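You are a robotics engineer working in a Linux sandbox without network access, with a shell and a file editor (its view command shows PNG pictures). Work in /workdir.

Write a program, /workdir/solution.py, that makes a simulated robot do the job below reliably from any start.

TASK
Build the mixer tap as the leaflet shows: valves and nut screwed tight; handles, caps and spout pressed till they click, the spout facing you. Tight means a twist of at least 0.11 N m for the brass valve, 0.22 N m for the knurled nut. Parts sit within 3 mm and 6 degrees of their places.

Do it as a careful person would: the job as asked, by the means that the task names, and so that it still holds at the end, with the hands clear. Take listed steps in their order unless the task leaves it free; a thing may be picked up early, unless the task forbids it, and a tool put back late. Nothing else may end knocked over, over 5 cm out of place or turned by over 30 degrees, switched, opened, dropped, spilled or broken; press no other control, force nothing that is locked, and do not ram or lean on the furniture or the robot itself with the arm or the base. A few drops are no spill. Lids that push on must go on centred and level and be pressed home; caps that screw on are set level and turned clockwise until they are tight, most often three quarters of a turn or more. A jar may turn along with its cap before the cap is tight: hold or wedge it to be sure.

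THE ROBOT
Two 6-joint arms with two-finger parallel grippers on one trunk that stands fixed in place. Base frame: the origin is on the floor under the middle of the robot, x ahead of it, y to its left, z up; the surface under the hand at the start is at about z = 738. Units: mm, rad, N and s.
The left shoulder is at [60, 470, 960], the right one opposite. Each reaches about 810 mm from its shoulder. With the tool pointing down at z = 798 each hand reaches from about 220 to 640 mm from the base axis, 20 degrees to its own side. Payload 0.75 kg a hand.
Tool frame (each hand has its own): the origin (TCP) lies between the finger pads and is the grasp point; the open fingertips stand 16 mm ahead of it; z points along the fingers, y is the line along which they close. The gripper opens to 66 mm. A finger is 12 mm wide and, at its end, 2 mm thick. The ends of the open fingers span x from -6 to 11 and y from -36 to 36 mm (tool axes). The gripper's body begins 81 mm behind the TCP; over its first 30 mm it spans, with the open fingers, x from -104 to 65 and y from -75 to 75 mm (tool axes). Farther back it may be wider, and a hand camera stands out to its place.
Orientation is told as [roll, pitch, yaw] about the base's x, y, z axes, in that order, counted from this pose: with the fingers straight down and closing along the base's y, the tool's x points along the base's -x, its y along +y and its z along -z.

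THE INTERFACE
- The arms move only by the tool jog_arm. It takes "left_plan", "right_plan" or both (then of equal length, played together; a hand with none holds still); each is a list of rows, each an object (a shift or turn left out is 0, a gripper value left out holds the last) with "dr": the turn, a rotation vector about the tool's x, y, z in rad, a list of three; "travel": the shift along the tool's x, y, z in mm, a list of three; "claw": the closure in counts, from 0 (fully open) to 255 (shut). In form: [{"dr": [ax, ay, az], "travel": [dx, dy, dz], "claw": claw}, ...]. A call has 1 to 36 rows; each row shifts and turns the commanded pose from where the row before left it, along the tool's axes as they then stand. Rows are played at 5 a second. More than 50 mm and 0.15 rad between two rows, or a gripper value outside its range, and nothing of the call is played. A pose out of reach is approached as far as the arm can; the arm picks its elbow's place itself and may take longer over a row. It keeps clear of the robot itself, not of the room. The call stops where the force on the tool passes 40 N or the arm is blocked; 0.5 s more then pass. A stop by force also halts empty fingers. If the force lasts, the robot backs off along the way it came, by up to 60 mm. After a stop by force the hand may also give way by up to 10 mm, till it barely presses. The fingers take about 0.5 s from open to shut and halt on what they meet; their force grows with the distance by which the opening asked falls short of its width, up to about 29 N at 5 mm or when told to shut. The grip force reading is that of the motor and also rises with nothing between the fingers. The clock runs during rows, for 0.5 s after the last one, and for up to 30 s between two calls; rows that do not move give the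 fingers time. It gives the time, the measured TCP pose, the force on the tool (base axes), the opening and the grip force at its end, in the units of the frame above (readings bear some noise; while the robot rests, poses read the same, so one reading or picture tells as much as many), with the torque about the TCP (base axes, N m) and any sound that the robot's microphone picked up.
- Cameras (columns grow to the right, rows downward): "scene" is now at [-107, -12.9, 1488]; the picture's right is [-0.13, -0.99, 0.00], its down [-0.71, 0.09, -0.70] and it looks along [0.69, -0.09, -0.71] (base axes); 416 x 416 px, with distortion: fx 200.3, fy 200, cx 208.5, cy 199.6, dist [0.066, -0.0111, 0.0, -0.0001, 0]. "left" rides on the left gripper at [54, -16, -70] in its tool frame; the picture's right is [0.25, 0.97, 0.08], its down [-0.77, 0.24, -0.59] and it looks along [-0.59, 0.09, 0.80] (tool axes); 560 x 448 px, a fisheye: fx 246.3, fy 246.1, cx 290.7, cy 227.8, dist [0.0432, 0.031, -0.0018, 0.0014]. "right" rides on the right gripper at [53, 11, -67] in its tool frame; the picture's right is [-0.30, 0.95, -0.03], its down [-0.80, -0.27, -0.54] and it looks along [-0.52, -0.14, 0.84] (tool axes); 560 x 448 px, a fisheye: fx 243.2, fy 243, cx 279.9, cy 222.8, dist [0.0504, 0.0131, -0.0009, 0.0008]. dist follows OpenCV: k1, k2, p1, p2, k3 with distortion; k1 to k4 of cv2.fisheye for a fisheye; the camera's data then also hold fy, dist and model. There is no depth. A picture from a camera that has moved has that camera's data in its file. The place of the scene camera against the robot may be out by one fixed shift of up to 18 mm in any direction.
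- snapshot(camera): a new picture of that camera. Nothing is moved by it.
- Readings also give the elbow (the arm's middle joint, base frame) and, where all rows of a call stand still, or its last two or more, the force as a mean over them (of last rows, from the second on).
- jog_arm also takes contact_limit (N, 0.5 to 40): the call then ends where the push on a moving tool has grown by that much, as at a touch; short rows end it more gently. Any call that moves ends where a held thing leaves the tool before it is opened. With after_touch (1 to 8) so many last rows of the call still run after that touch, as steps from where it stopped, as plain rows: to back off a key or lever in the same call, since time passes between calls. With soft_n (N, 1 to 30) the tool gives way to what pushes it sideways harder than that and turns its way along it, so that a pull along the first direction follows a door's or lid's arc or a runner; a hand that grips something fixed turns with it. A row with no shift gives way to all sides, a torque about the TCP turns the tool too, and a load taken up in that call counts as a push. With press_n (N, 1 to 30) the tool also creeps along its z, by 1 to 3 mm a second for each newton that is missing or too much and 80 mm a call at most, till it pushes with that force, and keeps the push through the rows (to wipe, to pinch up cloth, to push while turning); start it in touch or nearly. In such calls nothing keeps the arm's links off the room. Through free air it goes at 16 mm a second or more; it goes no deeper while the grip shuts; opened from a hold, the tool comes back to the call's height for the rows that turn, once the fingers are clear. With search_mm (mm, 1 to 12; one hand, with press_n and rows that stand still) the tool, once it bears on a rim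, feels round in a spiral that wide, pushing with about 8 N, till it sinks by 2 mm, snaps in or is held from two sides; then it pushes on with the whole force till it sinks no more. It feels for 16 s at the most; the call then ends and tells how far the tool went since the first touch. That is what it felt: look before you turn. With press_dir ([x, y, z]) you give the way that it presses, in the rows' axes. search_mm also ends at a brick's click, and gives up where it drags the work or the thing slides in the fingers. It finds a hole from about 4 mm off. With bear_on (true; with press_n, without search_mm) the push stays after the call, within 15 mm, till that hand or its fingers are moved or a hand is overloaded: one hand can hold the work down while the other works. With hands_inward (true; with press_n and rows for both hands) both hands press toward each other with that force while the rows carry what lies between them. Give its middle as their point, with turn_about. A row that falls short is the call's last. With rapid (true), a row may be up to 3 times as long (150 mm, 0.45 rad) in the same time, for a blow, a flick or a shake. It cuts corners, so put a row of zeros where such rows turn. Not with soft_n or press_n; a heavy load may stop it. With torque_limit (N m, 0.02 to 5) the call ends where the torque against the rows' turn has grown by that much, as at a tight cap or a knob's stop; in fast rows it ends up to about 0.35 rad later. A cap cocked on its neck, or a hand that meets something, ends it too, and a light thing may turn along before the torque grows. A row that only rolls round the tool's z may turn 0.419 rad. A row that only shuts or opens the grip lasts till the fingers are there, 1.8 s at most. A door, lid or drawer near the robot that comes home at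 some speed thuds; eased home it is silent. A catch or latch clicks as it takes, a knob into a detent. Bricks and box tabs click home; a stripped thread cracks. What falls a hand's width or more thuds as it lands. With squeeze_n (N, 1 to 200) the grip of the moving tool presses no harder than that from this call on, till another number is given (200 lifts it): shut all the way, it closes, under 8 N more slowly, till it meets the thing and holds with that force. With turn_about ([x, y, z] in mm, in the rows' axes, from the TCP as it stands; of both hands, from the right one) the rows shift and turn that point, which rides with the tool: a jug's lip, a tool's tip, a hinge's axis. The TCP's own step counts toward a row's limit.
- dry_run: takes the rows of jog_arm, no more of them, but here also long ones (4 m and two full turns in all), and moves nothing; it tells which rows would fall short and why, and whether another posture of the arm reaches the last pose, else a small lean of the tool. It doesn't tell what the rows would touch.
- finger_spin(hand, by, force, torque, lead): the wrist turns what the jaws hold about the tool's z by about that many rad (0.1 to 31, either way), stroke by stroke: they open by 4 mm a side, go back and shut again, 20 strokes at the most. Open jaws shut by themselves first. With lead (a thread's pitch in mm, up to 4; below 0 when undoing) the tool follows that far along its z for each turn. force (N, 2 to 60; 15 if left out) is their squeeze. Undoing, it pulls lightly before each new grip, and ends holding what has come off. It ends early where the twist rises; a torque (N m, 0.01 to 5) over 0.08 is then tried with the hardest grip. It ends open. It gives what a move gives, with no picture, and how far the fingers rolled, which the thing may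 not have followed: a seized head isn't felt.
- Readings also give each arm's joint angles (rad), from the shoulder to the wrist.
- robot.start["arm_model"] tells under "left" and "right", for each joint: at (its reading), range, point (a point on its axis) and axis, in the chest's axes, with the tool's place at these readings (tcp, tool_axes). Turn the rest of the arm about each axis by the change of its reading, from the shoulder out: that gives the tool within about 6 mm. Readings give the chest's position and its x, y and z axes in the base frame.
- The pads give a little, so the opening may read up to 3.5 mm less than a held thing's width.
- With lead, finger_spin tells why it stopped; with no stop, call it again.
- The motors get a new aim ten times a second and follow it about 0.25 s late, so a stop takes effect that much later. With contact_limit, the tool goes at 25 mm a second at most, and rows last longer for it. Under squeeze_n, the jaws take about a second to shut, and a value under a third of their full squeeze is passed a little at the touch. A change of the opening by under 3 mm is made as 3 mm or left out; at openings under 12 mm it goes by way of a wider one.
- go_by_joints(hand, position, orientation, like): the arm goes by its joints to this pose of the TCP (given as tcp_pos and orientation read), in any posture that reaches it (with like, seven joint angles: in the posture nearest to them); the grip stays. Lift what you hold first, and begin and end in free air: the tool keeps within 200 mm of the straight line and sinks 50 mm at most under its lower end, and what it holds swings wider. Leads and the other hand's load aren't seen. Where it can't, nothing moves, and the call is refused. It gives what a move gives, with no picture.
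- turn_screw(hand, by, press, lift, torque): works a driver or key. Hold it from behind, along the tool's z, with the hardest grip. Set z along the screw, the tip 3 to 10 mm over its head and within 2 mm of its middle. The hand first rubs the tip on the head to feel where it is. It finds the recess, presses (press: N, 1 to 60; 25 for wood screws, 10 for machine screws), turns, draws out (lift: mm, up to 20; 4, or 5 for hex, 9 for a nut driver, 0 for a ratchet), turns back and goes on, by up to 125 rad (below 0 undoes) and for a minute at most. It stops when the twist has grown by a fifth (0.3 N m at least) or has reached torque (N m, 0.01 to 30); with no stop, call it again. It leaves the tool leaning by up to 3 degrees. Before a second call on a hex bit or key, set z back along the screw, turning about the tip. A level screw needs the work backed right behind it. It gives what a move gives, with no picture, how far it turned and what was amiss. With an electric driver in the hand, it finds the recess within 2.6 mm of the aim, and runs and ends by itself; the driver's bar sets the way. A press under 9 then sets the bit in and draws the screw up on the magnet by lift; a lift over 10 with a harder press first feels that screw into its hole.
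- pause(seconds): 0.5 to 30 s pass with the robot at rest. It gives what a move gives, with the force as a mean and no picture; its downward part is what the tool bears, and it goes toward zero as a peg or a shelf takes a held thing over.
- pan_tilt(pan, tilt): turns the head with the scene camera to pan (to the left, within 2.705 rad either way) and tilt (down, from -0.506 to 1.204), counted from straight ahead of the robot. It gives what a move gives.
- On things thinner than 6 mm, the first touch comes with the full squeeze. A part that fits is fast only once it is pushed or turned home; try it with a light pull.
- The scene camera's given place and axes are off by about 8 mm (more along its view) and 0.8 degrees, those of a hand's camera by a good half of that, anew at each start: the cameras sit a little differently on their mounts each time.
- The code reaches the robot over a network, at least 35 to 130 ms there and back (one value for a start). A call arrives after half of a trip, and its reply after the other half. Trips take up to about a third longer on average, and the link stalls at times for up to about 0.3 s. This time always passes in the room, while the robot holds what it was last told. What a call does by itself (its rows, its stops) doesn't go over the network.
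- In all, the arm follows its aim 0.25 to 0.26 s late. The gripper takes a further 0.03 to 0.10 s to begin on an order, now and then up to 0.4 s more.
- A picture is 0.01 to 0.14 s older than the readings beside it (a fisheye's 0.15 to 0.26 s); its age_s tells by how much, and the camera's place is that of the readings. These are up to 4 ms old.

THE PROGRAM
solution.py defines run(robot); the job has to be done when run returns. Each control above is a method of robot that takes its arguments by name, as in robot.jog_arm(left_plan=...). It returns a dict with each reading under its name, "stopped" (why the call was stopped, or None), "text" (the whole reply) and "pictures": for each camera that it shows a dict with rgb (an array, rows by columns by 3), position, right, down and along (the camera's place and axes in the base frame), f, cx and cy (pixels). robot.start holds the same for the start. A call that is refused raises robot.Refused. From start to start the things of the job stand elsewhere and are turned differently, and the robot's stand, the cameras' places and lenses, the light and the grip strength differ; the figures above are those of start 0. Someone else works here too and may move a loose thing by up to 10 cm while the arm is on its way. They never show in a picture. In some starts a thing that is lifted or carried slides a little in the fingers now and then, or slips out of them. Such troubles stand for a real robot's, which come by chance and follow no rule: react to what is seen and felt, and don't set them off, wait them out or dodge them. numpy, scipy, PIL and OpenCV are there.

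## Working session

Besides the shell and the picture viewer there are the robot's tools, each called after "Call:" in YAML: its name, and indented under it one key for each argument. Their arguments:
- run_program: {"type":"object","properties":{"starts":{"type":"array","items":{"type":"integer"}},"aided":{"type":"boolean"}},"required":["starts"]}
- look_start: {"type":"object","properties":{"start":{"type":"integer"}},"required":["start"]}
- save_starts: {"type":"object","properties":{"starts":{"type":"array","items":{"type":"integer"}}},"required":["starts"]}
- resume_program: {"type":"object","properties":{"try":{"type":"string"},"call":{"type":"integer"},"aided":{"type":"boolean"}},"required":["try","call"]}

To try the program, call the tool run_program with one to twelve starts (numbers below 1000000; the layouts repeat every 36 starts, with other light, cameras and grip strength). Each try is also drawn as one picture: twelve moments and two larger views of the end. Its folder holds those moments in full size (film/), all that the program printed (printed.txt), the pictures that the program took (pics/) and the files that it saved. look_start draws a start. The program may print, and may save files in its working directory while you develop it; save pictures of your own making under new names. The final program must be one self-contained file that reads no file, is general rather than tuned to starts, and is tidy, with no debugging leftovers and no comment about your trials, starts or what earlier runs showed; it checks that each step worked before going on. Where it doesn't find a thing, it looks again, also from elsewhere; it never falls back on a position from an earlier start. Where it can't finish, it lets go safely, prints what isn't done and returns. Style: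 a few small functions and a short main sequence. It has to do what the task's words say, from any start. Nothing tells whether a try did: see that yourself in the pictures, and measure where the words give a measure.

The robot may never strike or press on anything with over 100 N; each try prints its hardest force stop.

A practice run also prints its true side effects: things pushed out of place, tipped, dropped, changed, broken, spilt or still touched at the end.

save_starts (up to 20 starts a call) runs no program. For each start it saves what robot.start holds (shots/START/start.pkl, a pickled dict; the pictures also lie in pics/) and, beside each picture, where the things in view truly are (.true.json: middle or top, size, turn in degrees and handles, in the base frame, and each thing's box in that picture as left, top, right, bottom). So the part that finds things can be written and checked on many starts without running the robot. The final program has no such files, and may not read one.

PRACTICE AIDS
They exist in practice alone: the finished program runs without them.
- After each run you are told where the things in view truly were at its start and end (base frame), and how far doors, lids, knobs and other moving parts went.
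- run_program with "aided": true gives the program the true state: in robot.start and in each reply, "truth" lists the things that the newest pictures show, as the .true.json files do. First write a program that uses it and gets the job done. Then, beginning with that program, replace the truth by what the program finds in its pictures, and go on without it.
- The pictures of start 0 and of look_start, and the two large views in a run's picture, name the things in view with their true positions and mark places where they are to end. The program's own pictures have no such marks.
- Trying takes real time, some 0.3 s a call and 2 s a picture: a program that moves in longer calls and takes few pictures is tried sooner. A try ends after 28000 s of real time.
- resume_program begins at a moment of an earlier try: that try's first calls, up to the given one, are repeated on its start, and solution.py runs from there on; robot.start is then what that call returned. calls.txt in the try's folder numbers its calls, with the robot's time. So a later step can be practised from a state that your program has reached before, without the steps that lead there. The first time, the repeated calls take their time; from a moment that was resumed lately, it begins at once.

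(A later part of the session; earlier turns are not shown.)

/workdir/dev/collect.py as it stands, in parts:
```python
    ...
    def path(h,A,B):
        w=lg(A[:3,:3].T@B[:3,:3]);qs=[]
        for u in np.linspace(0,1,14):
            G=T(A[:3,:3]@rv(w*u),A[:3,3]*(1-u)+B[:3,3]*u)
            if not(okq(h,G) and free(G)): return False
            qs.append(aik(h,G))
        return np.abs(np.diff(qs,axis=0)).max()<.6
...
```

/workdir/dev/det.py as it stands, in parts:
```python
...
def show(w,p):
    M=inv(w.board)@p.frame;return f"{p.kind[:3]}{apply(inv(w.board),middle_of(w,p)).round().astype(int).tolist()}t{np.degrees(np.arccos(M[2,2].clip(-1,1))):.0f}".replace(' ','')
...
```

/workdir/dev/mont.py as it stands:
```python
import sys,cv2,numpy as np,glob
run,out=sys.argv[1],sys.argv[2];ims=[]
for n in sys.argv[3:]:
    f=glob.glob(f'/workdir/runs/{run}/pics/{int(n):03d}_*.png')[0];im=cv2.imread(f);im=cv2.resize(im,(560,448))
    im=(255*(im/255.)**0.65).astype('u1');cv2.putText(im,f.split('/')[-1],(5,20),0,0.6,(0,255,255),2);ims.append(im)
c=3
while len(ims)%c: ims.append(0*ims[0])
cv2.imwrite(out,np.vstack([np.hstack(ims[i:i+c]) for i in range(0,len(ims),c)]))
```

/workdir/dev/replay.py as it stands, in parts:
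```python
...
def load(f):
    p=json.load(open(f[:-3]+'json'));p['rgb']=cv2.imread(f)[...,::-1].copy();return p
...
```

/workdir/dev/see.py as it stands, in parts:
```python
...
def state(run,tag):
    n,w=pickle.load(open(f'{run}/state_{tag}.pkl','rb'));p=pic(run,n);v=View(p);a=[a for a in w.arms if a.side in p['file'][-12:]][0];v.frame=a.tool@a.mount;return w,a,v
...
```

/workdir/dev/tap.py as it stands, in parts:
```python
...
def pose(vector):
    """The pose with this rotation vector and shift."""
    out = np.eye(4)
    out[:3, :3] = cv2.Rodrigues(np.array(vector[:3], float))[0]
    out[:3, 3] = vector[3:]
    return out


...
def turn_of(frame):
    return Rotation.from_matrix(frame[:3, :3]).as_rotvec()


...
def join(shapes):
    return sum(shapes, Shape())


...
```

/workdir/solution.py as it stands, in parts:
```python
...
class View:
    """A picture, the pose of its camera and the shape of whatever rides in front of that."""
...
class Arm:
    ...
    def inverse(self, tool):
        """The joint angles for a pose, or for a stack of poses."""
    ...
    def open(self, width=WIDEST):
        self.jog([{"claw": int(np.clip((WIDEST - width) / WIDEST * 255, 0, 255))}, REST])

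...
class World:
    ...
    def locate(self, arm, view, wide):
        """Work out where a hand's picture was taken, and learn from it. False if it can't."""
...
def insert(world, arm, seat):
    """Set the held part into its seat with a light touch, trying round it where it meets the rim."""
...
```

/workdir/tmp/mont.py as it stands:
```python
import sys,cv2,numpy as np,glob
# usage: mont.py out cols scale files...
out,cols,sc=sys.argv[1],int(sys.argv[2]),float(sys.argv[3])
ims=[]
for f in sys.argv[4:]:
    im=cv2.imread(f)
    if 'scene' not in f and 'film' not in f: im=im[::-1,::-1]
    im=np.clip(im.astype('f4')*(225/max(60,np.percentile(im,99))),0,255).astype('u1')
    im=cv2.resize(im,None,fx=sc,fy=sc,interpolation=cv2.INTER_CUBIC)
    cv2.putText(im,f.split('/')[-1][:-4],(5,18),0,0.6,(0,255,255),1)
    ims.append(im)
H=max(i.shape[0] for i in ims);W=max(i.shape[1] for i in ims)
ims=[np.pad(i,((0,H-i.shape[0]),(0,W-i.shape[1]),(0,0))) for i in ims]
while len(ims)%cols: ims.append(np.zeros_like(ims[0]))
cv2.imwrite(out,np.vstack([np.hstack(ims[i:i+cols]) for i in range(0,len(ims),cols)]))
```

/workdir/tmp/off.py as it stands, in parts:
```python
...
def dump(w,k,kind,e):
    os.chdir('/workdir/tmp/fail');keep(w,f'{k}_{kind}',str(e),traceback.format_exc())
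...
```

View /workdir/tmp/a.png

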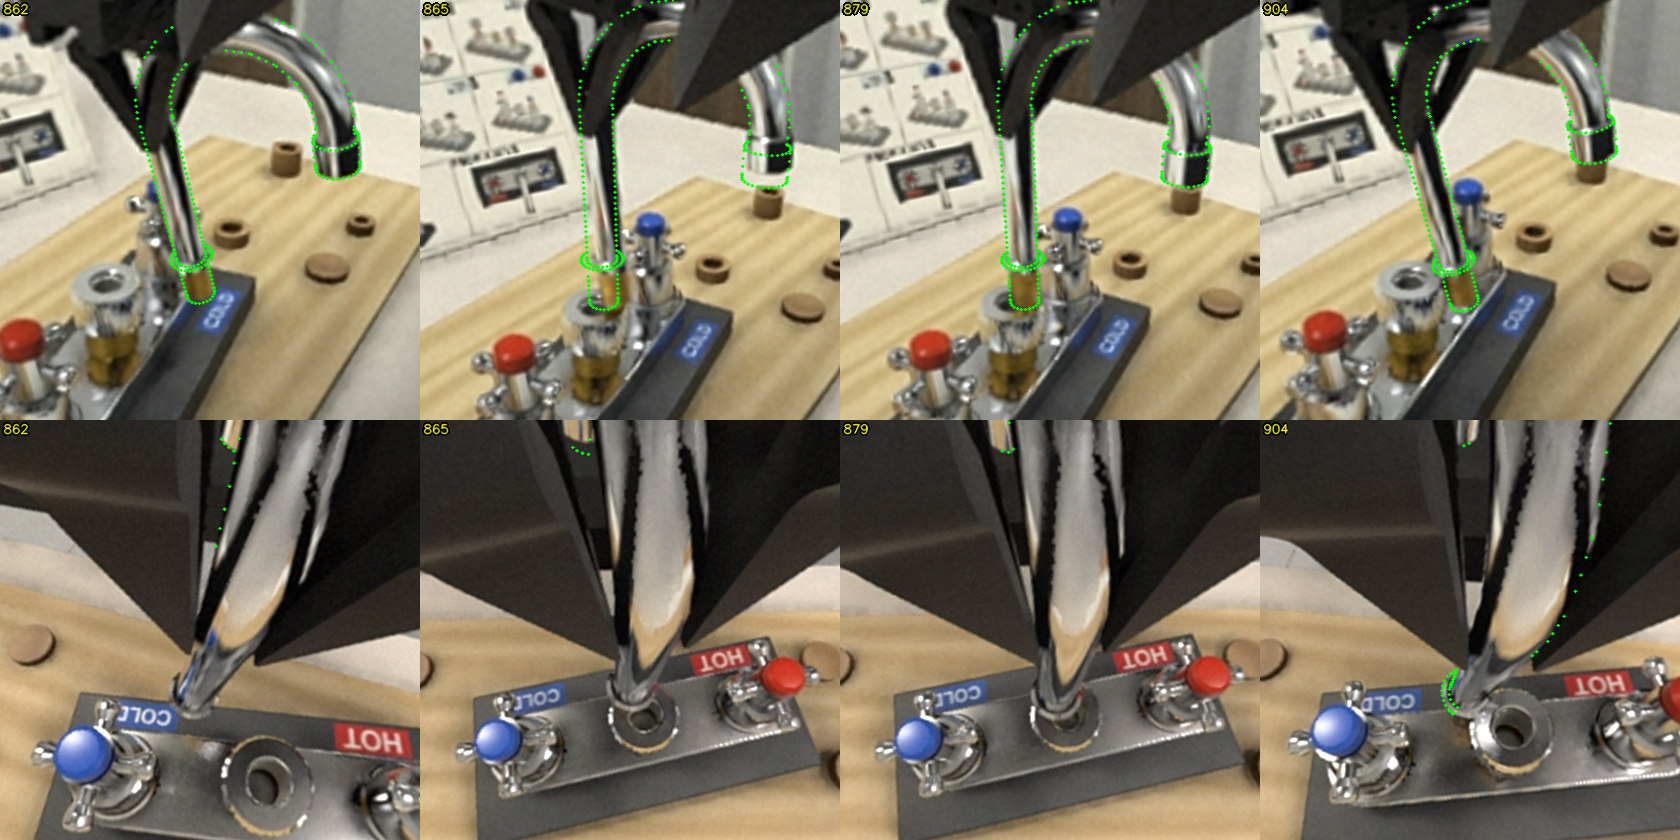

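```bash
cd /workdir && sed -n 366,386p solution.py; cat > tmp/sp169b.py <<'E'
import sys;sys.path.insert(0,'/workdir/dev')
from det import *
import lab,os
np.set_printoptions(precision=3,suppress=True,linewidth=200)
run='/workdir/runs/046_start169'
w=pickle.load(open('/workdir/tmp/w169.pkl','rb'));sp=w.parts[0]
for a in w.arms: print(a.side,lab.show(inv(a.nominal)@a.mount),a.bias)
def look(n,width):
    f=glob.glob(f'{run}/pics/{n:03d}_*.png')[0];p=json.load(open(f[:-3]+'json'));p['rgb']=cv2.imread(f)[...,::-1].copy()
    a=w.arms['right' in f];a.angles=a.inverse(View(p).frame@inv(a.nominal));a.width=width;v=View(p);wide=466<=n<=518
    v.located=w.locate(a,v,wide) or (print('  wide') or w.locate(a,v,True))
    if n>735 or not v.located or n%25==0: print(n,a.side[0],v.located,a.angles,a.bias,w.state[12:].round(2))
    return v
N=sorted(int(f.split('/')[-1].split('_')[0]) for f in glob.glob(f'{run}/pics/*.png'))
for n in N:
    if n==862: w.arms[1].held=sp;w.arms[1].hold=inv(pickle.load(open('/workdir/tmp/all169.pkl','rb'))[1])
    if 90<n<920:
        look(n,17 if n>860 and os.path.exists(f'{run}/pics/{n}_right.png') else 60)
    if n==833: pickle.dump(w,open('/workdir/tmp/w169_833.pkl','wb'))
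E
export OMP_NUM_THREADS=1 OPENBLAS_NUM_THREADS=1; python tmp/sp169b.py
```

```text
                normals = along[:, ::-1] * (1, -1) / (norm(along, axis=1, keepdims=True) + 1e-12)
                yield i, view, pixels[0], normals, (pixels[1:] - pixels[0]) / 1e-4

    def thinned(self):
        """The same fit, with just one of the samples that fall on each spot of a picture."""
        outlines = list(self.outlines)
        for i, view, pixels, _, _ in self.linear(self.mean):
            outlines[i] = view, outlines[i][1][np.unique(pixels // 3 @ (1, 1000), return_index=True)[1]]
        return Fit(outlines, self.frames, self.mean, self.spread)

    def guesses(self, count, blur):
        """Random draws of x, the best matching first, and how well they match."""
        draws = np.random.default_rng(0).standard_normal((count, len(self.mean)))
        draws = (draws @ np.linalg.cholesky(self.spread).T).astype("f4")
        score, total = np.zeros(count), 5
        for _, view, pixels, normals, slopes in self.linear(self.mean):
            some = slice(None, None, 1 + len(pixels) // 150)
            (nx, ny), slopes = normals[some].T, slopes[:, some].astype("f4")
            seen = sample(view.edge_map(blur), pixels[some].astype("f4") + np.tensordot(draws, slopes, 1))
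            score += seen.reshape(count, -1) @ np.c_[nx * nx - ny * ny, 2 * nx * ny].astype("f4").ravel()
            total += len(nx)
left [ -2.953  -0.994 -13.12   -0.153   0.273  -0.072] [-0.008  0.006 -0.009  0.041  0.031 -0.004]
right [ 2.55  -1.011  0.857  0.03  -0.288  0.256] [ 0.012  0.008 -0.01  -0.012 -0.009  0.051]
  wide
  wide
300 l True [-0.869  0.52   1.443 -0.049  1.114 -0.523] [-0.005  0.01  -0.012  0.048  0.034 -0.006] [414.1    1.4  743.54  -1.62   0.99 381.12  21.74   4.85]
500 r True [ 0.276 -0.367  2.529  0.008  0.992 -0.1  ] [ 0.011  0.009 -0.016 -0.008 -0.003  0.05 ] [414.2    0.61 744.15  -1.62   0.99 382.12  22.51   4.86]
739 r True [ 0.414  0.708  1.291  0.012  1.149 -1.099] [ 0.011  0.008 -0.016 -0.009 -0.005  0.049] [414.4    0.85 744.13  -1.62   0.99 380.44  21.78   4.85]
743 r True [ 0.416  0.76   1.296  0.007  1.104 -1.117] [ 0.011  0.007 -0.017 -0.009 -0.003  0.049] [414.1    0.74 744.14  -1.62   0.99 380.13  21.68   4.85]
749 r True [ 0.893  0.663  1.065  0.01   1.423 -0.063] [ 0.012  0.006 -0.016 -0.009 -0.004  0.049] [414.5    1.15 744.18  -1.62   0.99 380.39  21.6    4.85]
751 r True [ 0.885  0.716  1.074  0.01   1.378 -0.076] [ 0.012  0.006 -0.016 -0.008 -0.005  0.048] [414.78   1.49 744.19  -1.62   0.99 380.52  21.77   4.85]
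761 r True [ 0.882  0.733  1.117  0.013  1.316 -0.086] [ 0.012  0.006 -0.017 -0.008 -0.006  0.048] [415.     1.64 744.2   -1.62   0.99 380.69  21.87   4.85]
773 l True [-0.628  0.218  2.146 -0.047  0.738 -0.052] [-0.005  0.008 -0.015  0.048  0.036 -0.007] [415.01   1.36 744.18  -1.62   0.99 381.83  20.17   4.85]
775 l True [-0.618  0.295  2.164 -0.039  0.647 -0.042] [-0.004  0.01  -0.016  0.048  0.036 -0.009] [414.53   1.36 744.18  -1.62   0.99 381.58  20.14   4.85]
784 l True [-0.869  0.495  1.347 -0.051  1.272  0.046] [-0.007  0.011 -0.014  0.048  0.033 -0.004] [414.8    1.12 744.19  -1.62   0.99 380.65  21.81   4.85]
786 l True [-0.868  0.524  1.394 -0.043  1.197  0.043] [-0.007  0.011 -0.014  0.048  0.032 -0.004] [414.98   0.92 744.19  -1.62   0.99 380.79  21.7    4.85]
802 r True [ 0.834  0.167  2.266 -0.248  0.684 -1.792] [ 0.011  0.008 -0.017 -0.008 -0.     0.05 ] [414.55   0.33 744.19  -1.62   0.99 381.67  23.33   4.85]
805 r True [ 0.803  0.237  2.293 -0.268  0.571 -1.791] [ 0.01   0.007 -0.016 -0.008 -0.001  0.05 ] [414.49   0.41 744.17  -1.62   0.99 381.72  23.72   4.85]
819 r True [0.821 0.753 0.892 0.152 1.607 0.904] [ 0.011  0.007 -0.016 -0.008 -0.002  0.049] [413.99  -0.11 744.1   -1.62   0.99 380.54  20.76   4.85]
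821 r True [0.825 0.757 0.989 0.157 1.515 0.9  ] [ 0.011  0.007 -0.016 -0.007 -0.002  0.049] [413.62  -0.38 744.08  -1.62   0.99 380.19  20.38   4.85]
831 r True [0.823 0.753 0.95  0.155 1.576 0.91 ] [ 0.01   0.006 -0.015 -0.007 -0.001  0.05 ] [413.43  -0.43 744.08  -1.62   0.99 380.11  20.28   4.85]
833 r True [0.821 0.782 0.96  0.161 1.534 0.9  ] [ 0.011  0.007 -0.015 -0.008 -0.001  0.05 ] [413.38  -0.63 744.09  -1.62   0.99 379.8   20.09   4.85]
848 r True [ 0.402 -0.089  2.049 -0.106  0.988 -2.676] [ 0.008  0.005 -0.013 -0.007 -0.004  0.046] [413.59   0.21 744.15  -1.62   0.99 380.06  23.32   4.85]
853 r True [ 0.399  0.036  2.122 -0.12   0.789 -2.672] [ 0.01   0.006 -0.013 -0.007 -0.005  0.047] [413.84   0.76 744.15  -1.62   0.99 380.42  24.46   4.85]
862 l True [-0.937 -0.523  2.279 -0.051  0.599  0.012] [-0.007  0.01  -0.014  0.046  0.036 -0.007] [414.18   0.94 744.2   -1.62   0.99 381.7   20.6    4.85]
863 r True [ 1.047  0.914  0.535 -0.138  1.816 -2.299] [ 0.008  0.004 -0.016 -0.004 -0.003  0.048] [413.7    0.7  744.2   -1.62   0.99 380.19  21.01   4.85]
865 l True [-0.937 -0.523  2.279 -0.051  0.599  0.012] [-0.008  0.01  -0.014  0.046  0.036 -0.007] [414.     0.75 744.21  -1.62   0.99 381.46  20.13   4.85]
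866 r True [ 1.037  0.871  0.502 -0.131  1.696 -2.292] [ 0.009  0.005 -0.015 -0.006 -0.005  0.049] [414.07   0.98 744.25  -1.62   0.99 380.69  21.65   4.85]
876 l True [-0.938 -0.524  2.279 -0.05   0.599  0.011] [-0.008  0.01  -0.014  0.046  0.036 -0.006] [414.25   1.04 744.26  -1.62   0.99 381.71  20.38   4.85]
877 r True [ 1.032  0.857  0.45  -0.128  1.763 -2.308] [ 0.01   0.005 -0.015 -0.006 -0.005  0.05 ] [414.31   1.09 744.3   -1.62   0.99 380.92  21.84   4.85]
879 l True [-0.938 -0.524  2.279 -0.05   0.599  0.011] [-0.008  0.01  -0.014  0.047  0.036 -0.006] [414.4    1.25 744.3   -1.62   0.99 381.8   20.67   4.85]
880 r True [ 1.048  0.852  0.555 -0.16   1.664 -2.26 ] [ 0.009  0.005 -0.015 -0.006 -0.006  0.05 ] [414.38   1.32 744.33  -1.62   0.99 381.05  21.93   4.85]
891 l True [-0.937 -0.524  2.279 -0.051  0.599  0.012] [-0.007  0.009 -0.014  0.046  0.036 -0.006] [414.51   1.29 744.34  -1.62   0.99 381.95  20.68   4.85]
892 r True [ 1.052  0.859  0.439 -0.165  1.779 -2.279] [ 0.009  0.005 -0.015 -0.006 -0.006  0.05 ] [414.46   1.28 744.37  -1.62   0.99 381.07  21.92   4.85]
894 l True [-0.937 -0.524  2.279 -0.051  0.599  0.012] [-0.007  0.009 -0.014  0.046  0.036 -0.006] [414.55   1.28 744.39  -1.62   0.99 382.02  20.65   4.85]
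895 r True [ 1.014  0.895  0.453 -0.078  1.798 -2.246] [ 0.008  0.005 -0.015 -0.004 -0.005  0.049] [414.21   1.15 744.41  -1.62   0.99 380.7   21.56   4.85]
904 l True [-0.938 -0.524  2.279 -0.051  0.599  0.011] [-0.008  0.01  -0.014  0.046  0.036 -0.006] [414.3    1.27 744.41  -1.62   0.99 381.71  20.7    4.85]
905 r True [ 1.01   0.964  0.429 -0.092  1.769 -2.241] [ 0.008  0.005 -0.015 -0.004 -0.005  0.049] [413.93   1.06 744.43  -1.63   0.99 380.48  21.38   4.85]
907 l True [-0.938 -0.524  2.28  -0.051  0.599  0.012] [-0.008  0.01  -0.014  0.046  0.036 -0.006] [414.06   1.17 744.42  -1.63   0.99 381.42  20.63   4.85]
908 r True [ 1.009  0.957  0.446 -0.093  1.788 -2.167] [ 0.009  0.004 -0.015 -0.003 -0.004  0.05 ] [413.82   1.   744.44  -1.63   0.99 380.38  21.38   4.85]
914 l True [-0.938 -0.524  2.28  -0.051  0.599  0.012] [-0.008  0.01  -0.014  0.046  0.037 -0.006] [413.98   1.03 744.44  -1.63   0.99 381.44  20.39   4.85]
915 r True [ 1.019  0.942  0.541 -0.094  1.784 -2.176] [ 0.008  0.004 -0.015 -0.002 -0.003  0.049] [413.64   0.76 744.46  -1.63   0.99 380.08  21.04   4.85]
919 r True [ 1.031  0.902  0.457 -0.098  1.982 -2.197] [ 0.009  0.004 -0.015 -0.003 -0.003  0.05 ] [413.4    0.61 744.47  -1.62   0.99 379.77  21.01   4.85]
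```

```bash
cd /workdir && cat tmp/off.py; cat > tmp/elb.py <<'E'
import sys;sys.path.insert(0,'/workdir/dev')
from det import *
w=pickle.load(open('/workdir/tmp/w169.pkl','rb'))
for run in sorted(glob.glob('/workdir/runs/04[3-6]_*')):
    F=sorted(glob.glob(f'{run}/pics/*_*t.json'),key=lambda f:int(f.split('/')[-1].split('_')[0]))
    if len(F)<100: continue
    R=[]
    for f in F:
        p=json.load(open(f));a=w.arms['right' in f];axes=np.transpose([p["right"],p["down"],p["along"]])
        T=pose([*turn_of(axes),*p['position']])@inv(a.nominal);R.append((int(f.split('/')[-1].split('_')[0]),a.side[0],a.inverse(T),T))
    sp=[b for a,b in zip(R,R[1:]) if b[0]==a[0]+1 and a[1]!=b[1] and b[3][2,3]>900]
    print(run[14:],'min elbow',np.sort([r[2][2] for r in R[30:]])[:4],'spout',[f'{b[1]}{b[2][2]:.2f}/{np.degrees(np.arccos(-b[3][2,2])):.0f}' for b in sp[:7]])
E
export OMP_NUM_THREADS=1 OPENBLAS_NUM_THREADS=1; python tmp/elb.py
```

```text
import sys,time;sys.path[:0]=['/workdir/dev','/workdir/tmp']
from lab import *
from layouts import things
class R:
    def __init__(s,k): s.start=pickle.load(open(f'/workdir/shots/{k}/start.pkl','rb'));s.seen=things(k)
def fake(k):
    r=R(k);w=World(r);b=[t for t in r.seen if t['name']=='tap parts board'][0];o=[t for t in r.seen if t['name']=='tap body'][0];s=b['size'][0]/780
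    w.state[12:]=*b['centre'][:2],b['foot_top_z'][0]+12*s,np.radians(b['yaw']),s,*o['centre'][:2],np.radians(o['yaw']);w.parts=true_parts(w);w.berth=w.board
    for a in w.arms: a.angles=a.aim=a.inverse(a.home)
    return w
class V: located=True
def follow(a,path,push=None):
    z=a.tool[2,3];a.angles=a.aim=np.array(path[-1])
    if push and push<0: a.angles=a.aim=a.inverse(at(0,0,z-a.tool[2,3])@a.tool)
    if (np.abs(np.diff(path,axis=0))>.6).any(): LOG.append('JUMP')
Arm.follow=follow;tap.watch=tap.beside_fingers=lambda *a:None;Arm.jog=lambda *a,**k:None;Arm.anchor=lambda a:None;World.look=lambda *a,**k:V;tap.refit=lambda *a:1;tap.refit_hold=lambda *a:1
Arm.open=lambda a,w=66:setattr(a,'width',min(w,66));Arm.shut=lambda a:setattr(a,'width',getattr(a,'next',50))
hook('pick',before=lambda w,c:(setattr(c.arm,'next',c.width-1),LOG.append(f'{c.part.kind[:2]}{c.arm.side[0].upper()}{lean(c.part.frame@c.grip)}/{lean(c.frame@c.grip)}')))
def ra(a,path,push): follow(a,path)
Arm.rows_along=ra;R.jog_arm=lambda *a,**k:None;rd=Arm.read;Arm.read=lambda a,r:r and rd(a,r)
hook('slide_board',after=lambda r,w,g:LOG.append(f'SL{(inv(w.berth)@g)[:2,3].round().astype(int).tolist()}'.replace(' ','')));hook('carry_body',before=lambda w,f:LOG.append(f'T{np.degrees(yaw_of(inv(f[0])@f[-1])):.0f}m{norm((f[0]-f[-1])[:2,3]):.0f}r{reach_to(w,f[:,:3,3]).min(0).max():.0f}'))
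hook('winding',after=lambda r,*a:LOG.append(f'W{len(r)}'),owner=Route)
hook('swing_spout',after=lambda *a:LOG.append('SW'));hook('put_down',after=lambda *a:LOG.append('>'))
def dump(w,k,kind,e):
    os.chdir('/workdir/tmp/fail');keep(w,f'{k}_{kind}',str(e),traceback.format_exc())
def one(k):
    global LOG;LOG=[];w=fake(k);t=time.process_time()
    try: tap.face_front(w);LOG.append(f'yaw{np.degrees(w.state[19]):.0f}');abs(wrap(w.state[19]+pi/2))>.25 and dump(w,k,'yaw','')
    except Failed as e: LOG.append(f'FAIL({e})');dump(w,k,'body',e)
    for kind,colour,x in STEPS:
        os.chdir("/workdir/tmp/st");keep(w,f"{k}_{kind}_{x}")
        try:
            a,seat=tap.fetch(w,kind,colour,x);p=a.held;insert(w,a,seat);release(w,a);p.seat=seat@w.at(0,0,KINDS[kind].level-KINDS[kind].rest);p.frame=w.body@p.seat
        except Failed as e:
            LOG.append(f'FAIL({kind} {str(e)[-14:]}'+''.join(f' @{(inv(w.body)@p.frame)[:2,3].round()} d{min(norm((p.frame[:3,3]-a.shoulder)[:2]) for a in w.arms):.0f}' for p in w.parts if p.kind==kind and p.seat is None)+')')
            dump(w,k,kind,e)
            for a in w.arms: a.held=None;a.angles=a.inverse(a.home)
    try: tap.put_back(w)
    except Failed as e: LOG.append(f'FAIL({e})');dump(w,k,'back',e)
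    return f'{k} '+' '.join(l.replace('0/0','') if l[3:]=='0/0' else l for l in LOG)+f' {time.process_time()-t:.0f}s'
if __name__=='__main__':
    os.system('rm -rf /workdir/tmp/fail;mkdir /workdir/tmp/fail')
    from multiprocessing import Pool
    for l in Pool(2).imap(one,[int(a) for a in sys.argv[1:]] or range(36)): print(l,flush=True)
    import see,glob
    F=sorted(glob.glob('/workdir/tmp/fail/*'));F and see.grid([see.top(pickle.load(open(f,'rb'))[1],f[24:-4]+' '+pickle.load(open(f,'rb'))[2]) for f in F[:15]],3)
043_start104 min elbow [0.2  0.59 0.6  0.6 ] spout ['r1.07/2', 'r1.14/2', 'r1.23/2']
043_start117 min elbow [0.6  0.67 0.73 0.74] spout ['r1.30/8', 'r1.38/8', 'r1.46/9', 'r1.46/8']
043_start122 min elbow [0.56 0.57 0.7  0.71] spout ['l1.91/43', 'l1.96/44', 'l2.02/44']
043_start129 min elbow [0.33 0.36 0.43 0.49] spout ['l2.09/56', 'l2.13/53', 'l2.18/53']
043_start131 min elbow [0.77 0.78 0.8  0.8 ] spout ['r0.80/9', 'r0.88/9', 'r0.81/9', 'r0.90/9', 'r0.83/9', 'r0.88/9', 'r0.83/9']
043_start138 min elbow [0.75 0.79 0.81 0.81] spout ['r1.49/8', 'r1.53/7', 'r1.58/6']
044_start147 min elbow [0.7  0.71 0.73 0.74] spout ['r0.76/11', 'r0.91/10', 'r1.01/11']
044_start148 min elbow [0.52 0.55 0.8  0.89] spout ['r1.37/12', 'r1.43/11', 'r1.50/11']
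044_start154 min elbow [0.81 0.81 0.83 0.84] spout ['r1.33/4', 'r1.37/5', 'r1.44/5', 'r1.44/6', 'r1.44/6', 'r1.44/6']
044_start163 min elbow [0.74 0.79 0.9  0.91] spout ['r1.44/3', 'r1.49/5', 'r1.58/4', 'r1.58/4']
045_start145 min elbow [0.65 0.69 0.71 0.73] spout ['r1.42/13', 'r1.47/12', 'r1.55/12', 'r1.56/12']
045_start149 min elbow [0.41 0.68 0.71 0.72] spout ['r0.68/8', 'r0.84/8', 'r0.98/9']
045_start151 min elbow [0.59 0.61 0.66 0.68] spout ['r0.61/6', 'r0.81/6', 'r0.95/7']
045_start155 min elbow [0.36 0.54 0.81 0.82] spout ['r0.81/3', 'r0.95/2', 'r1.04/3']
045_start156 min elbow [0.32 0.61 0.67 0.8 ] spout ['r1.53/14', 'r1.59/13', 'r1.66/13']
045_start157 min elbow [0.48 0.52 0.56 0.6 ] spout ['l2.05/46', 'l2.10/45', 'l2.15/45']
045_start159 min elbow [0.2  0.2  0.56 0.57] spout ['l2.02/58', 'l2.06/59', 'l2.10/60']
045_start162 min elbow [0.69 0.72 0.75 0.8 ] spout ['r0.83/4', 'r0.95/3', 'r1.05/3']
046_start164 min elbow [0.2  0.26 0.4  0.41] spout ['r1.62/50', 'r1.88/60', 'r1.96/60']
046_start166 min elbow [0.28 0.53 0.58 0.61] spout ['r1.24/19', 'r1.34/20', 'r1.29/20', 'r1.29/13', 'r1.37/15']
046_start168 min elbow [0.63 0.67 0.73 0.76] spout ['r0.84/33', 'r1.05/35', 'r1.11/35']
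046_start169 min elbow [0.43 0.44 0.44 0.44] spout ['r0.54/11', 'r0.50/9', 'r0.45/8', 'r0.55/10', 'r0.44/10', 'r0.45/4', 'r0.43/5']
046_start170 min elbow [0.69 0.77 0.88 0.9 ] spout ['r1.45/3', 'r1.54/2', 'r1.62/2']
046_start171 min elbow [0.61 0.64 0.83 0.84] spout ['r1.56/8', 'r1.61/8', 'r1.68/8']
046_start175 min elbow [0.2  0.78 0.84 0.86] spout ['r0.98/10', 'r1.07/7', 'r1.13/8']
046_start177 min elbow [0.43 0.6  0.66 0.7 ] spout ['r0.60/47', 'r0.82/46', 'r0.76/47', 'r0.74/44', 'r0.66/44', 'r0.74/43', 'r0.82/44']
```

```bash
cd /workdir && cat > dev/pl.py <<'E'
"""list pictures of an unlogged run with the tool's place: python pl.py run from to"""
from det import *
w=pickle.load(open('/workdir/tmp/w169.pkl','rb'));run='/workdir/runs/'+sys.argv[1];out=[]
for f in sorted(glob.glob(f'{run}/pics/*_*t.json'),key=lambda f:int(f.split('/')[-1].split('_')[0])):
    n=int(f.split('/')[-1].split('_')[0])
    if int(sys.argv[2])<=n<=int(sys.argv[3]):
        p=json.load(open(f));a=w.arms['right' in f];T=pose([*turn_of(np.transpose([p["right"],p["down"],p["along"]])),*p['position']])@inv(a.nominal)
        out.append(f'{n}{a.side[0]}({T[0,3]:.0f},{T[1,3]:.0f},{T[2,3]:.0f})')
print(' '.join(out))
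E
cd dev; python pl.py 046_start164 150 400; python pl.py 046_start164 900 1400
```

```text
155l(406,23,863) 157l(402,24,833) 168l(403,25,856) 173r(323,-227,831) 175r(323,-225,802) 184r(420,-117,866) 186r(421,-117,839) 197r(422,-119,860) 200r(421,-119,838) 210r(420,-118,861) 214r(291,-19,815) 216r(286,-4,789) 223r(390,39,867) 225r(393,39,844) 236r(392,40,867) 238r(392,41,846) 249r(363,47,868) 251r(416,4,916) 253r(406,42,919) 263l(423,65,899) 265l(254,35,899) 267l(243,193,903) 269l(234,365,901) 271l(306,366,900) 274l(449,338,900) 276l(518,315,900) 278l(504,121,900) 280l(360,-15,902) 282l(351,104,901) 284l(348,226,901) 286l(340,345,900) 288l(333,465,901) 292r(439,-148,903) 294r(268,-137,903) 296r(249,-321,904) 298r(291,-470,903) 300r(369,-462,933) 302r(509,-412,934) 304r(567,-378,902) 307r(550,-159,901) 309r(365,-82,906) 311r(374,-201,905) 313r(381,-320,965) 315r(388,-441,961) 317r(398,-560,902) 321r(433,-18,862) 323r(416,6,846) 332l(391,11,900) 334l(221,-23,898) 337l(210,135,901) 339l(202,305,902) 341l(267,293,900) 343l(411,265,900) 345l(488,256,900) 347l(476,63,898) 349l(326,-51,903) 351l(332,35,899) 353l(329,158,902) 355l(322,276,901) 357l(315,397,900) 361r(405,-94,905) 363r(232,-84,905) 365r(245,-243,906) 367r(254,-411,904) 369r(278,-412,897) 371r(457,-353,1005) 373r(531,-326,934) 376r(518,-104,902) 378r(334,-10,904) 380r(342,-130,903) 382r(351,-251,904) 384r(360,-369,1004) 386r(368,-493,905) 391r(442,-9,870) 393r(429,7,850)
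909l(287,204,835) 911l(289,208,802) 918l(403,24,918) 920l(401,26,894) 938r(334,-284,829) 940r(332,-293,803) 947r(431,-114,922) 949r(430,-117,893) 968r(424,-379,962) 970r(435,-376,904) 984l(393,94,905) 986l(248,35,906) 988l(241,192,906) 990l(234,362,903) 992l(307,368,901) 994l(447,337,901) 996l(518,314,900) 998l(503,119,902) 1000l(361,-16,906) 1002l(356,106,903) 1004l(346,224,902) 1006l(339,347,900) 1009l(332,466,900) 1012r(409,-170,905) 1014r(271,-137,906) 1016r(280,-296,905) 1018r(290,-469,903) 1020r(369,-463,933) 1022r(504,-415,932) 1024r(564,-380,903) 1026r(549,-161,902) 1028r(361,-81,901) 1030r(371,-203,905) 1032r(380,-319,963) 1034r(389,-439,965) 1036r(395,-562,906) 1045l(393,9,932) 1047l(223,-23,901) 1050l(213,136,903) 1052l(201,304,901) 1054l(265,297,900) 1056l(408,266,900) 1058l(489,257,902) 1060l(477,63,899) 1062l(323,-48,902) 1064l(333,37,902) 1066l(328,157,901) 1068l(322,277,901) 1070l(314,397,901) 1073r(380,-121,902) 1075r(234,-84,902) 1077r(243,-242,905) 1079r(256,-414,904) 1081r(321,-403,904) 1083r(456,-353,903) 1085r(531,-326,903) 1087r(515,-104,904) 1089r(334,-10,903) 1091r(342,-131,904) 1093r(353,-252,905) 1095r(361,-371,904) 1097r(372,-491,905) 1107l(425,79,900) 1109l(254,40,898) 1111l(246,196,903) 1113l(236,369,903) 1115l(309,373,900) 1117l(452,342,900) 1119l(521,322,900) 1121l(505,124,902) 1123l(361,-8,897) 1125l(355,112,899) 1127l(349,229,901) 1129l(342,349,900) 1131l(335,472,902) 1134r(411,-174,903) 1136r(269,-142,904) 1138r(281,-302,903) 1140r(292,-472,903) 1142r(372,-467,905) 1144r(509,-419,904) 1146r(567,-384,903) 1148r(550,-162,905) 1150r(364,-84,904) 1152r(373,-205,903) 1154r(381,-326,902) 1156r(389,-446,904) 1158r(398,-565,902) 1162r(336,-322,837) 1165r(347,-280,800) 1178l(298,131,1063) 1179r(420,-50,998) 1181l(298,131,1063) 1182r(414,-65,984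) 1195l(298,131,1063) 1196r(411,-70,959) 1208l(392,137,845) 1214r(411,-220,847) 1232l(418,118,846) 1233r(441,-234,845)
```

```bash
cd /workdir && python dev/mont.py 046_start164 tmp/m1.png 225 238 249 323 970 1016
```

```text
(no output)
```

View /workdir/tmp/m1.png

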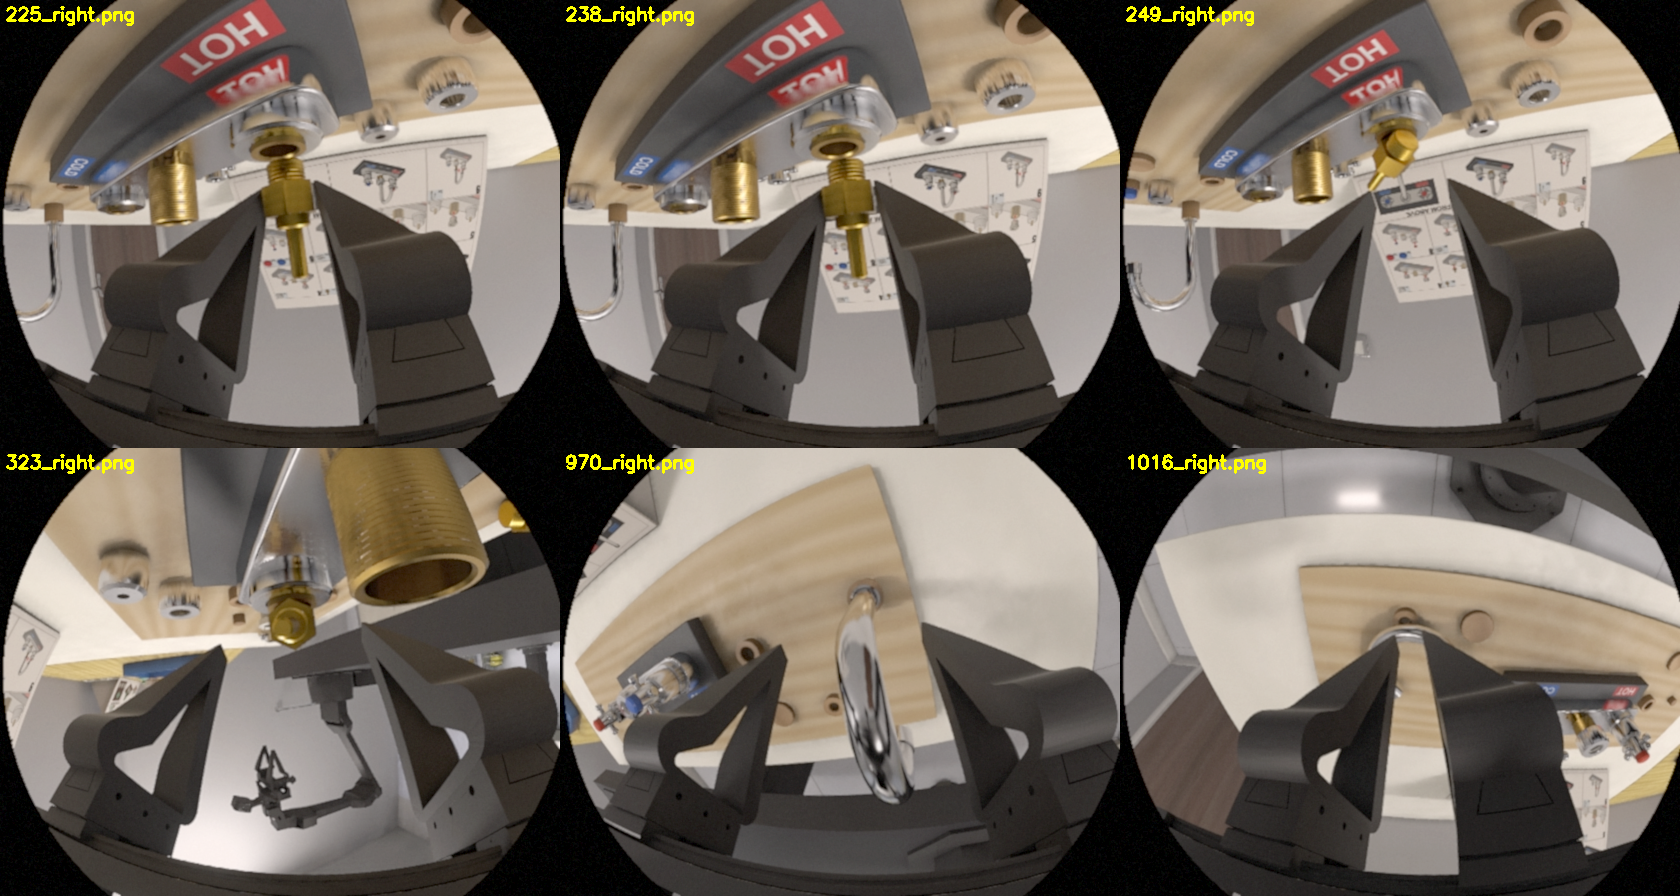

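```bash
cd /workdir && cat tmp/low.py | head -30; grep -h "lower.*valve" runs/04[3-5]_*/out.txt | grep -v "of 3 " | sed 's/  */ /g' | awk '{ $1=""; print }' | cut -c1-120 | head -70
```

```text
import sys,re,glob
for run in sorted(glob.glob('runs/04[3-9]*')):
    try: L=open(run+'/out.txt').read().split('\n')
    except: continue
    out=[];cur=None
    for l in L:
        t=l.split()
        if len(t)<3: continue
        if t[1]=='==': cur=[t[2]];out.append(cur)
        if t[1]=='lower' and cur and t[4]!='3':
            m=re.search(r'T\[(.*)\] y',l)
            if m:
                x,y,z=map(float,m[1].split());x=min(x-80,x,x+80,key=abs)
                cur.append(f'{float(t[2]):.1f}({(x*x+y*y)**.5:.1f},{z:.1f})')
    print(run)
    for c in out:
        if c[0] in sys.argv[1:]: print('   ',*c)
 lower 0.27 of 3.56 [-3.5 -2.5 8.1] valve [-80.4 -0.4 57.7] y-45 t0.2 T[-79.9 0.4 58.7] y-45 t0
 lower 0.6 of 3.56 [-2.7 -1.5 8.1] valve [79.9 0.2 58. ] y-45 t0.2 T[79.9 -0.4 58.7] y-45 t0
 lower 4.01 of 3.34 [-1. 1.8 7.2] valve [-80.4 -0.2 61.7] y120 t0.3 T[-81. 0.4 61.5] y52 t1
 lower 4.87 of 3.34 [0.3 3.6 5. ] valve [-80.6 0.3 62.6] y120 t0.3 T[-81. 0.4 61.5] y52 t1
 lower 2.19 of 3.34 [-3.7 3. 12.5] valve [-79.5 -0.5 59.7] y120 t0.4 T[-79.9 -0.6 59.3] y51 t0
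 lower 2.65 of 3.35 [ 5.2 4.7 12.4] valve [79.1 -0. 60.3] y60 t0.2 T[79.9 0.6 59.3] y59 t0
 lower 1.53 of 3.35 [-0.5 1.8 13.5] valve [79.1 -0. 59. ] y60 t0.2 T[79.9 0.6 59.3] y59 t0
 lower 1.43 of 3.44 [-11.7 1.4 8.9] valve [-79.6 0.3 58.9] y30 t0.2 T[-80.7 -0.4 59.8] y33 t0
 lower 0.42 of 3.44 [-3. 5.8 7.9] valve [80.3 0.3 57.8] y-135 t0.3 T[80.7 0.4 59.8] y226 t0
 lower 0.58 of 3.56 [-6.2 1. 9.9] valve [-80. 0.3 58. ] y30 t0.1 T[-79.9 0.4 58.7] y29 t0
 lower -0.93 of 3.56 [-1.1 0.5 12.7] valve [79.7 0.8 56.5] y-105 t0.5 T[79.9 -1.4 58.7] y262 t0
 lower 1.16 of 3.48 [-1.1 1.7 9.8] valve [-79.8 0.2 58.6] y90 t0.2 T[-79.7 -0.6 58.8] y90 t0
 lower -0.79 of 3.48 [ 0.1 -0.4 9.7] valve [79.1 -0.3 56.6] y-30 t0.2 T[80.7 0.6 58.8] y-34 t0
 lower -1.04 of 3.35 [-10.5 -12.8 8.9] valve [-79.3 0.2 56.3] y105 t0.5 T[-80.2 -1.1 58.8] y106 t0
 lower 0.22 of 3.35 [-7.4 -2.1 9.7] valve [79.8 0.1 57.6] y-30 t0.1 T[80.2 0. 58.8] y-29 t0
 lower 1.6 of 3.47 [ 2.3 0.8 12.4] valve [-79.1 -0.2 59.1] y60 t0.6 T[-80.1 -0.4 61.4] y62 t0
 lower 2.25 of 3.47 [-1.1 1.8 10.7] valve [80.1 0.4 59.7] y120 t0.5 T[80.1 0.4 61.4] y121 t0
 lower 2.15 of 3.47 [-1.7 -2.9 10. ] valve [79.7 -0.1 59.6] y121 t0.6 T[80.1 0.4 61.4] y126 t0
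 lower 1.33 of 3.44 [-0.3 0.2 4.3] valve [-80.2 0.3 58.8] y150 t0.3 T[-79.9 0.7 59.8] y151 t0
 lower 2.31 of 3.44 [-5.9 -2.5 7.6] valve [80.3 -0.2 59.8] y-45 t0.1 T[80. 0.4 59.8] y-44 t0
 lower 2.63 of 3.44 [-0.7 -3. 9.6] valve [80.1 -0.1 60.1] y-45 t0.2 T[80. 0.4 59.8] y-44 t0
 lower 2.85 of 3.44 [-1.4 -2.4 7.9] valve [80.6 -0. 60.4] y-45 t0.2 T[79.9 -0.7 59.8] y-45 t0
 lower 1.77 of 3.36 [0.7 1.7 7.5] valve [-79.9 0.4 59.3] y45 t0.2 T[-80.3 -1. 57.8] y45 t0
 lower -0.52 of 3.36 [-0.8 2.9 7.8] valve [81. 0.7 56.8] y150 t0.3 T[80.3 1. 57.8] y153 t0
 lower 2.9 of 3.59 [7.5 1.7 6.2] valve [-79.4 0.1 60.3] y-30 t0.3 T[-80.3 -0.4 60.2] y-31 t0
 lower 2.48 of 3.59 [-3.4 -1.9 7.2] valve [-80.7 -1.4 59.9] y-29 t0.3 T[-80.3 -0.4 60.2] y-20 t0
 lower 1.34 of 3.59 [ 1.6 -0.6 12.1] valve [80.6 -0.8 58.7] y30 t0.6 T[80.3 0.4 60.2] y22 t0
 lower 1.01 of 3.49 [ 5.4 -3.2 10.1] valve [-80. 0.5 58.4] y45 t1.0 T[-79.8 0.3 58.8] y45 t0
 lower 0.63 of 3.49 [-3.7 -2.3 8.5] valve [78.8 -0.2 58.1] y60 t0.1 T[79.7 0.8 58.8] y60 t0
 lower -0.1 of 3.57 [ -6.2 -11.2 12.8] valve [-79.9 0.4 57.3] y-150 t0.3 T[-80. 0.3 57.4] y208 t0
 lower -1.33 of 3.57 [-1.4 3.5 10.9] valve [80.3 0.7 56.1] y135 t0.3 T[80. -0.3 57.4] y136 t0
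 lower -0.53 of 3.39 [-0.9 2.4 12. ] valve [-79.6 0.2 56.9] y165 t0.3 T[-79.9 -0.7 58.6] y166 t0
 lower 2.75 of 3.39 [-4.8 -2.2 8.6] valve [79.2 -0.8 60.3] y120 t0.2 T[80. -0.4 58.6] y121 t0
 lower 1.06 of 3.39 [-5.3 -3.6 8.1] valve [79. -0.8 58.5] y120 t0.2 T[80. -0.4 58.6] y121 t0
 lower 2.71 of 3.36 [-5.6 8.2 12.7] valve [-79.7 -0.2 60.3] y-150 t0.6 T[-80.6 1.1 60.2] y208 t0
 lower 4.16 of 3.36 [-3.4 7.4 7. ] valve [-80. 1.6 61.9] y-150 t0.7 T[-79.5 1.1 60.2] y201 t0
 lower 4.88 of 3.36 [-5.4 4.9 10.4] valve [-80.8 1.7 62.7] y-150 t0.5 T[-80.8 0.3 60.2] y176 t0
 lower 4.49 of 3.36 [-2.7 -1. 7.4] valve [-82.7 1.5 62.2] y-150 t0.5 T[-79.6 -0.1 60.2] y180 t0
 lower 5.63 of 3.36 [-4.2 5.9 5.5] valve [-81.5 -1.6 63.5] y-150 t0.7 T[-79.6 1.3 60.2] y179 t0
 lower 6.19 of 3.36 [-1.8 4.5 2.2] valve [-79.3 4.2 64. ] y-150 t0.7 T[-79.6 -0.1 60.2] y182 t0
 lower 7.19 of 3.36 [-2.6 -5.2 1.5] valve [-82.7 -1.7 65.1] y-150 t0.2 T[-80. -0.2 60.2] y180 t0
 lower 7.15 of 3.36 [ 1.6 -0.5 -4. ] valve [-78.4 1.9 65.1] y-150 t0.6 T[-79.9 -0.6 60.2] y182 t0
 lower 9.52 of 3.36 [-0.4 5.8 -4.8] valve [-80.3 5. 67.6] y-150 t0.7 T[-79.9 -0.6 60.2] y185 t0
 lower 9.53 of 3.36 [-0.2 1.9 -4.1] valve [-81.2 2.4 67.6] y-150 t0.9 T[-79.9 -0.6 60.2] y187 t0
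 lower 9.25 of 3.36 [-1. 2.8 0.7] valve [-77.6 3.1 67.3] y-150 t0.9 T[-79.7 0.2 60.2] y189 t0
 lower 16.61 of 3.36 [-2.1 3.1 0.4] valve [-80.2 2.7 75.2] y-150 t1.0 T[-80.8 -0.8 60.2] y188 t0
 lower 0.64 of 3.36 [-3.6 8.6 7.9] valve [80.1 0.6 58.1] y135 t0.3 T[79.9 -0.8 60.2] y135 t0
 lower 0.38 of 3.34 [3.7 2. 9.7] valve [-79.6 0.3 57.8] y-15 t0.1 T[-80.2 -1.1 59.6] y-9 t0
 lower 0.47 of 3.34 [2.1 3.2 8.2] valve [80.2 -0.1 57.9] y45 t0.4 T[80.2 1.1 59.6] y55 t0
 lower 3.0 of 3.36 [ 8.3 -8.4 16.9] valve [-79. 0.3 60.6] y-45 t0.2 T[-79.2 0.6 58.8] y-55 t0
 lower 4.9 of 3.36 [-3.1 1. 7.1] valve [-79.3 0.1 62.7] y-45 t0.6 T[-80.3 -0.4 61. ] y-55 t1
 lower 2.5 of 3.36 [-3.8 3.1 8.2] valve [-78.5 0.5 60.1] y-45 t0.3 T[-79.2 0.6 58.8] y-56 t0
 lower -0.78 of 3.36 [-4.5 10.6 8.6] valve [79.8 0.9 56.6] y-165 t0.1 T[80.3 0.4 58.8] y-44 t0
 lower 2.27 of 3.46 [1.2 0. 8.8] valve [-79.5 -0.4 59.7] y30 t0.2 T[-79.9 -0.4 59. ] y25 t0
 lower 1.93 of 3.46 [-6.5 1.2 10.8] valve [-79. -1. 59.4] y30 t0.5 T[-79.9 -0.4 59. ] y1 t0
 lower 0.65 of 3.46 [-2.3 -1.4 9.5] valve [79.9 0.4 58.1] y-90 t0.2 T[79.9 0.4 59. ] y261 t0
 lower -0.06 of 3.48 [ 0.3 0.8 15. ] valve [-79.1 0.5 57.3] y90 t0.4 T[-80.3 -0.5 59. ] y99 t0
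 lower 3.22 of 3.48 [-1.1 1.4 11.4] valve [79.3 0.7 60.7] y120 t0.6 T[79.3 0.3 59. ] y64 t0
 lower 2.08 of 3.48 [ 4.5 10.3 14.4] valve [79.6 0.5 59.5] y121 t0.8 T[79.3 0.3 59. ] y66 t0
```

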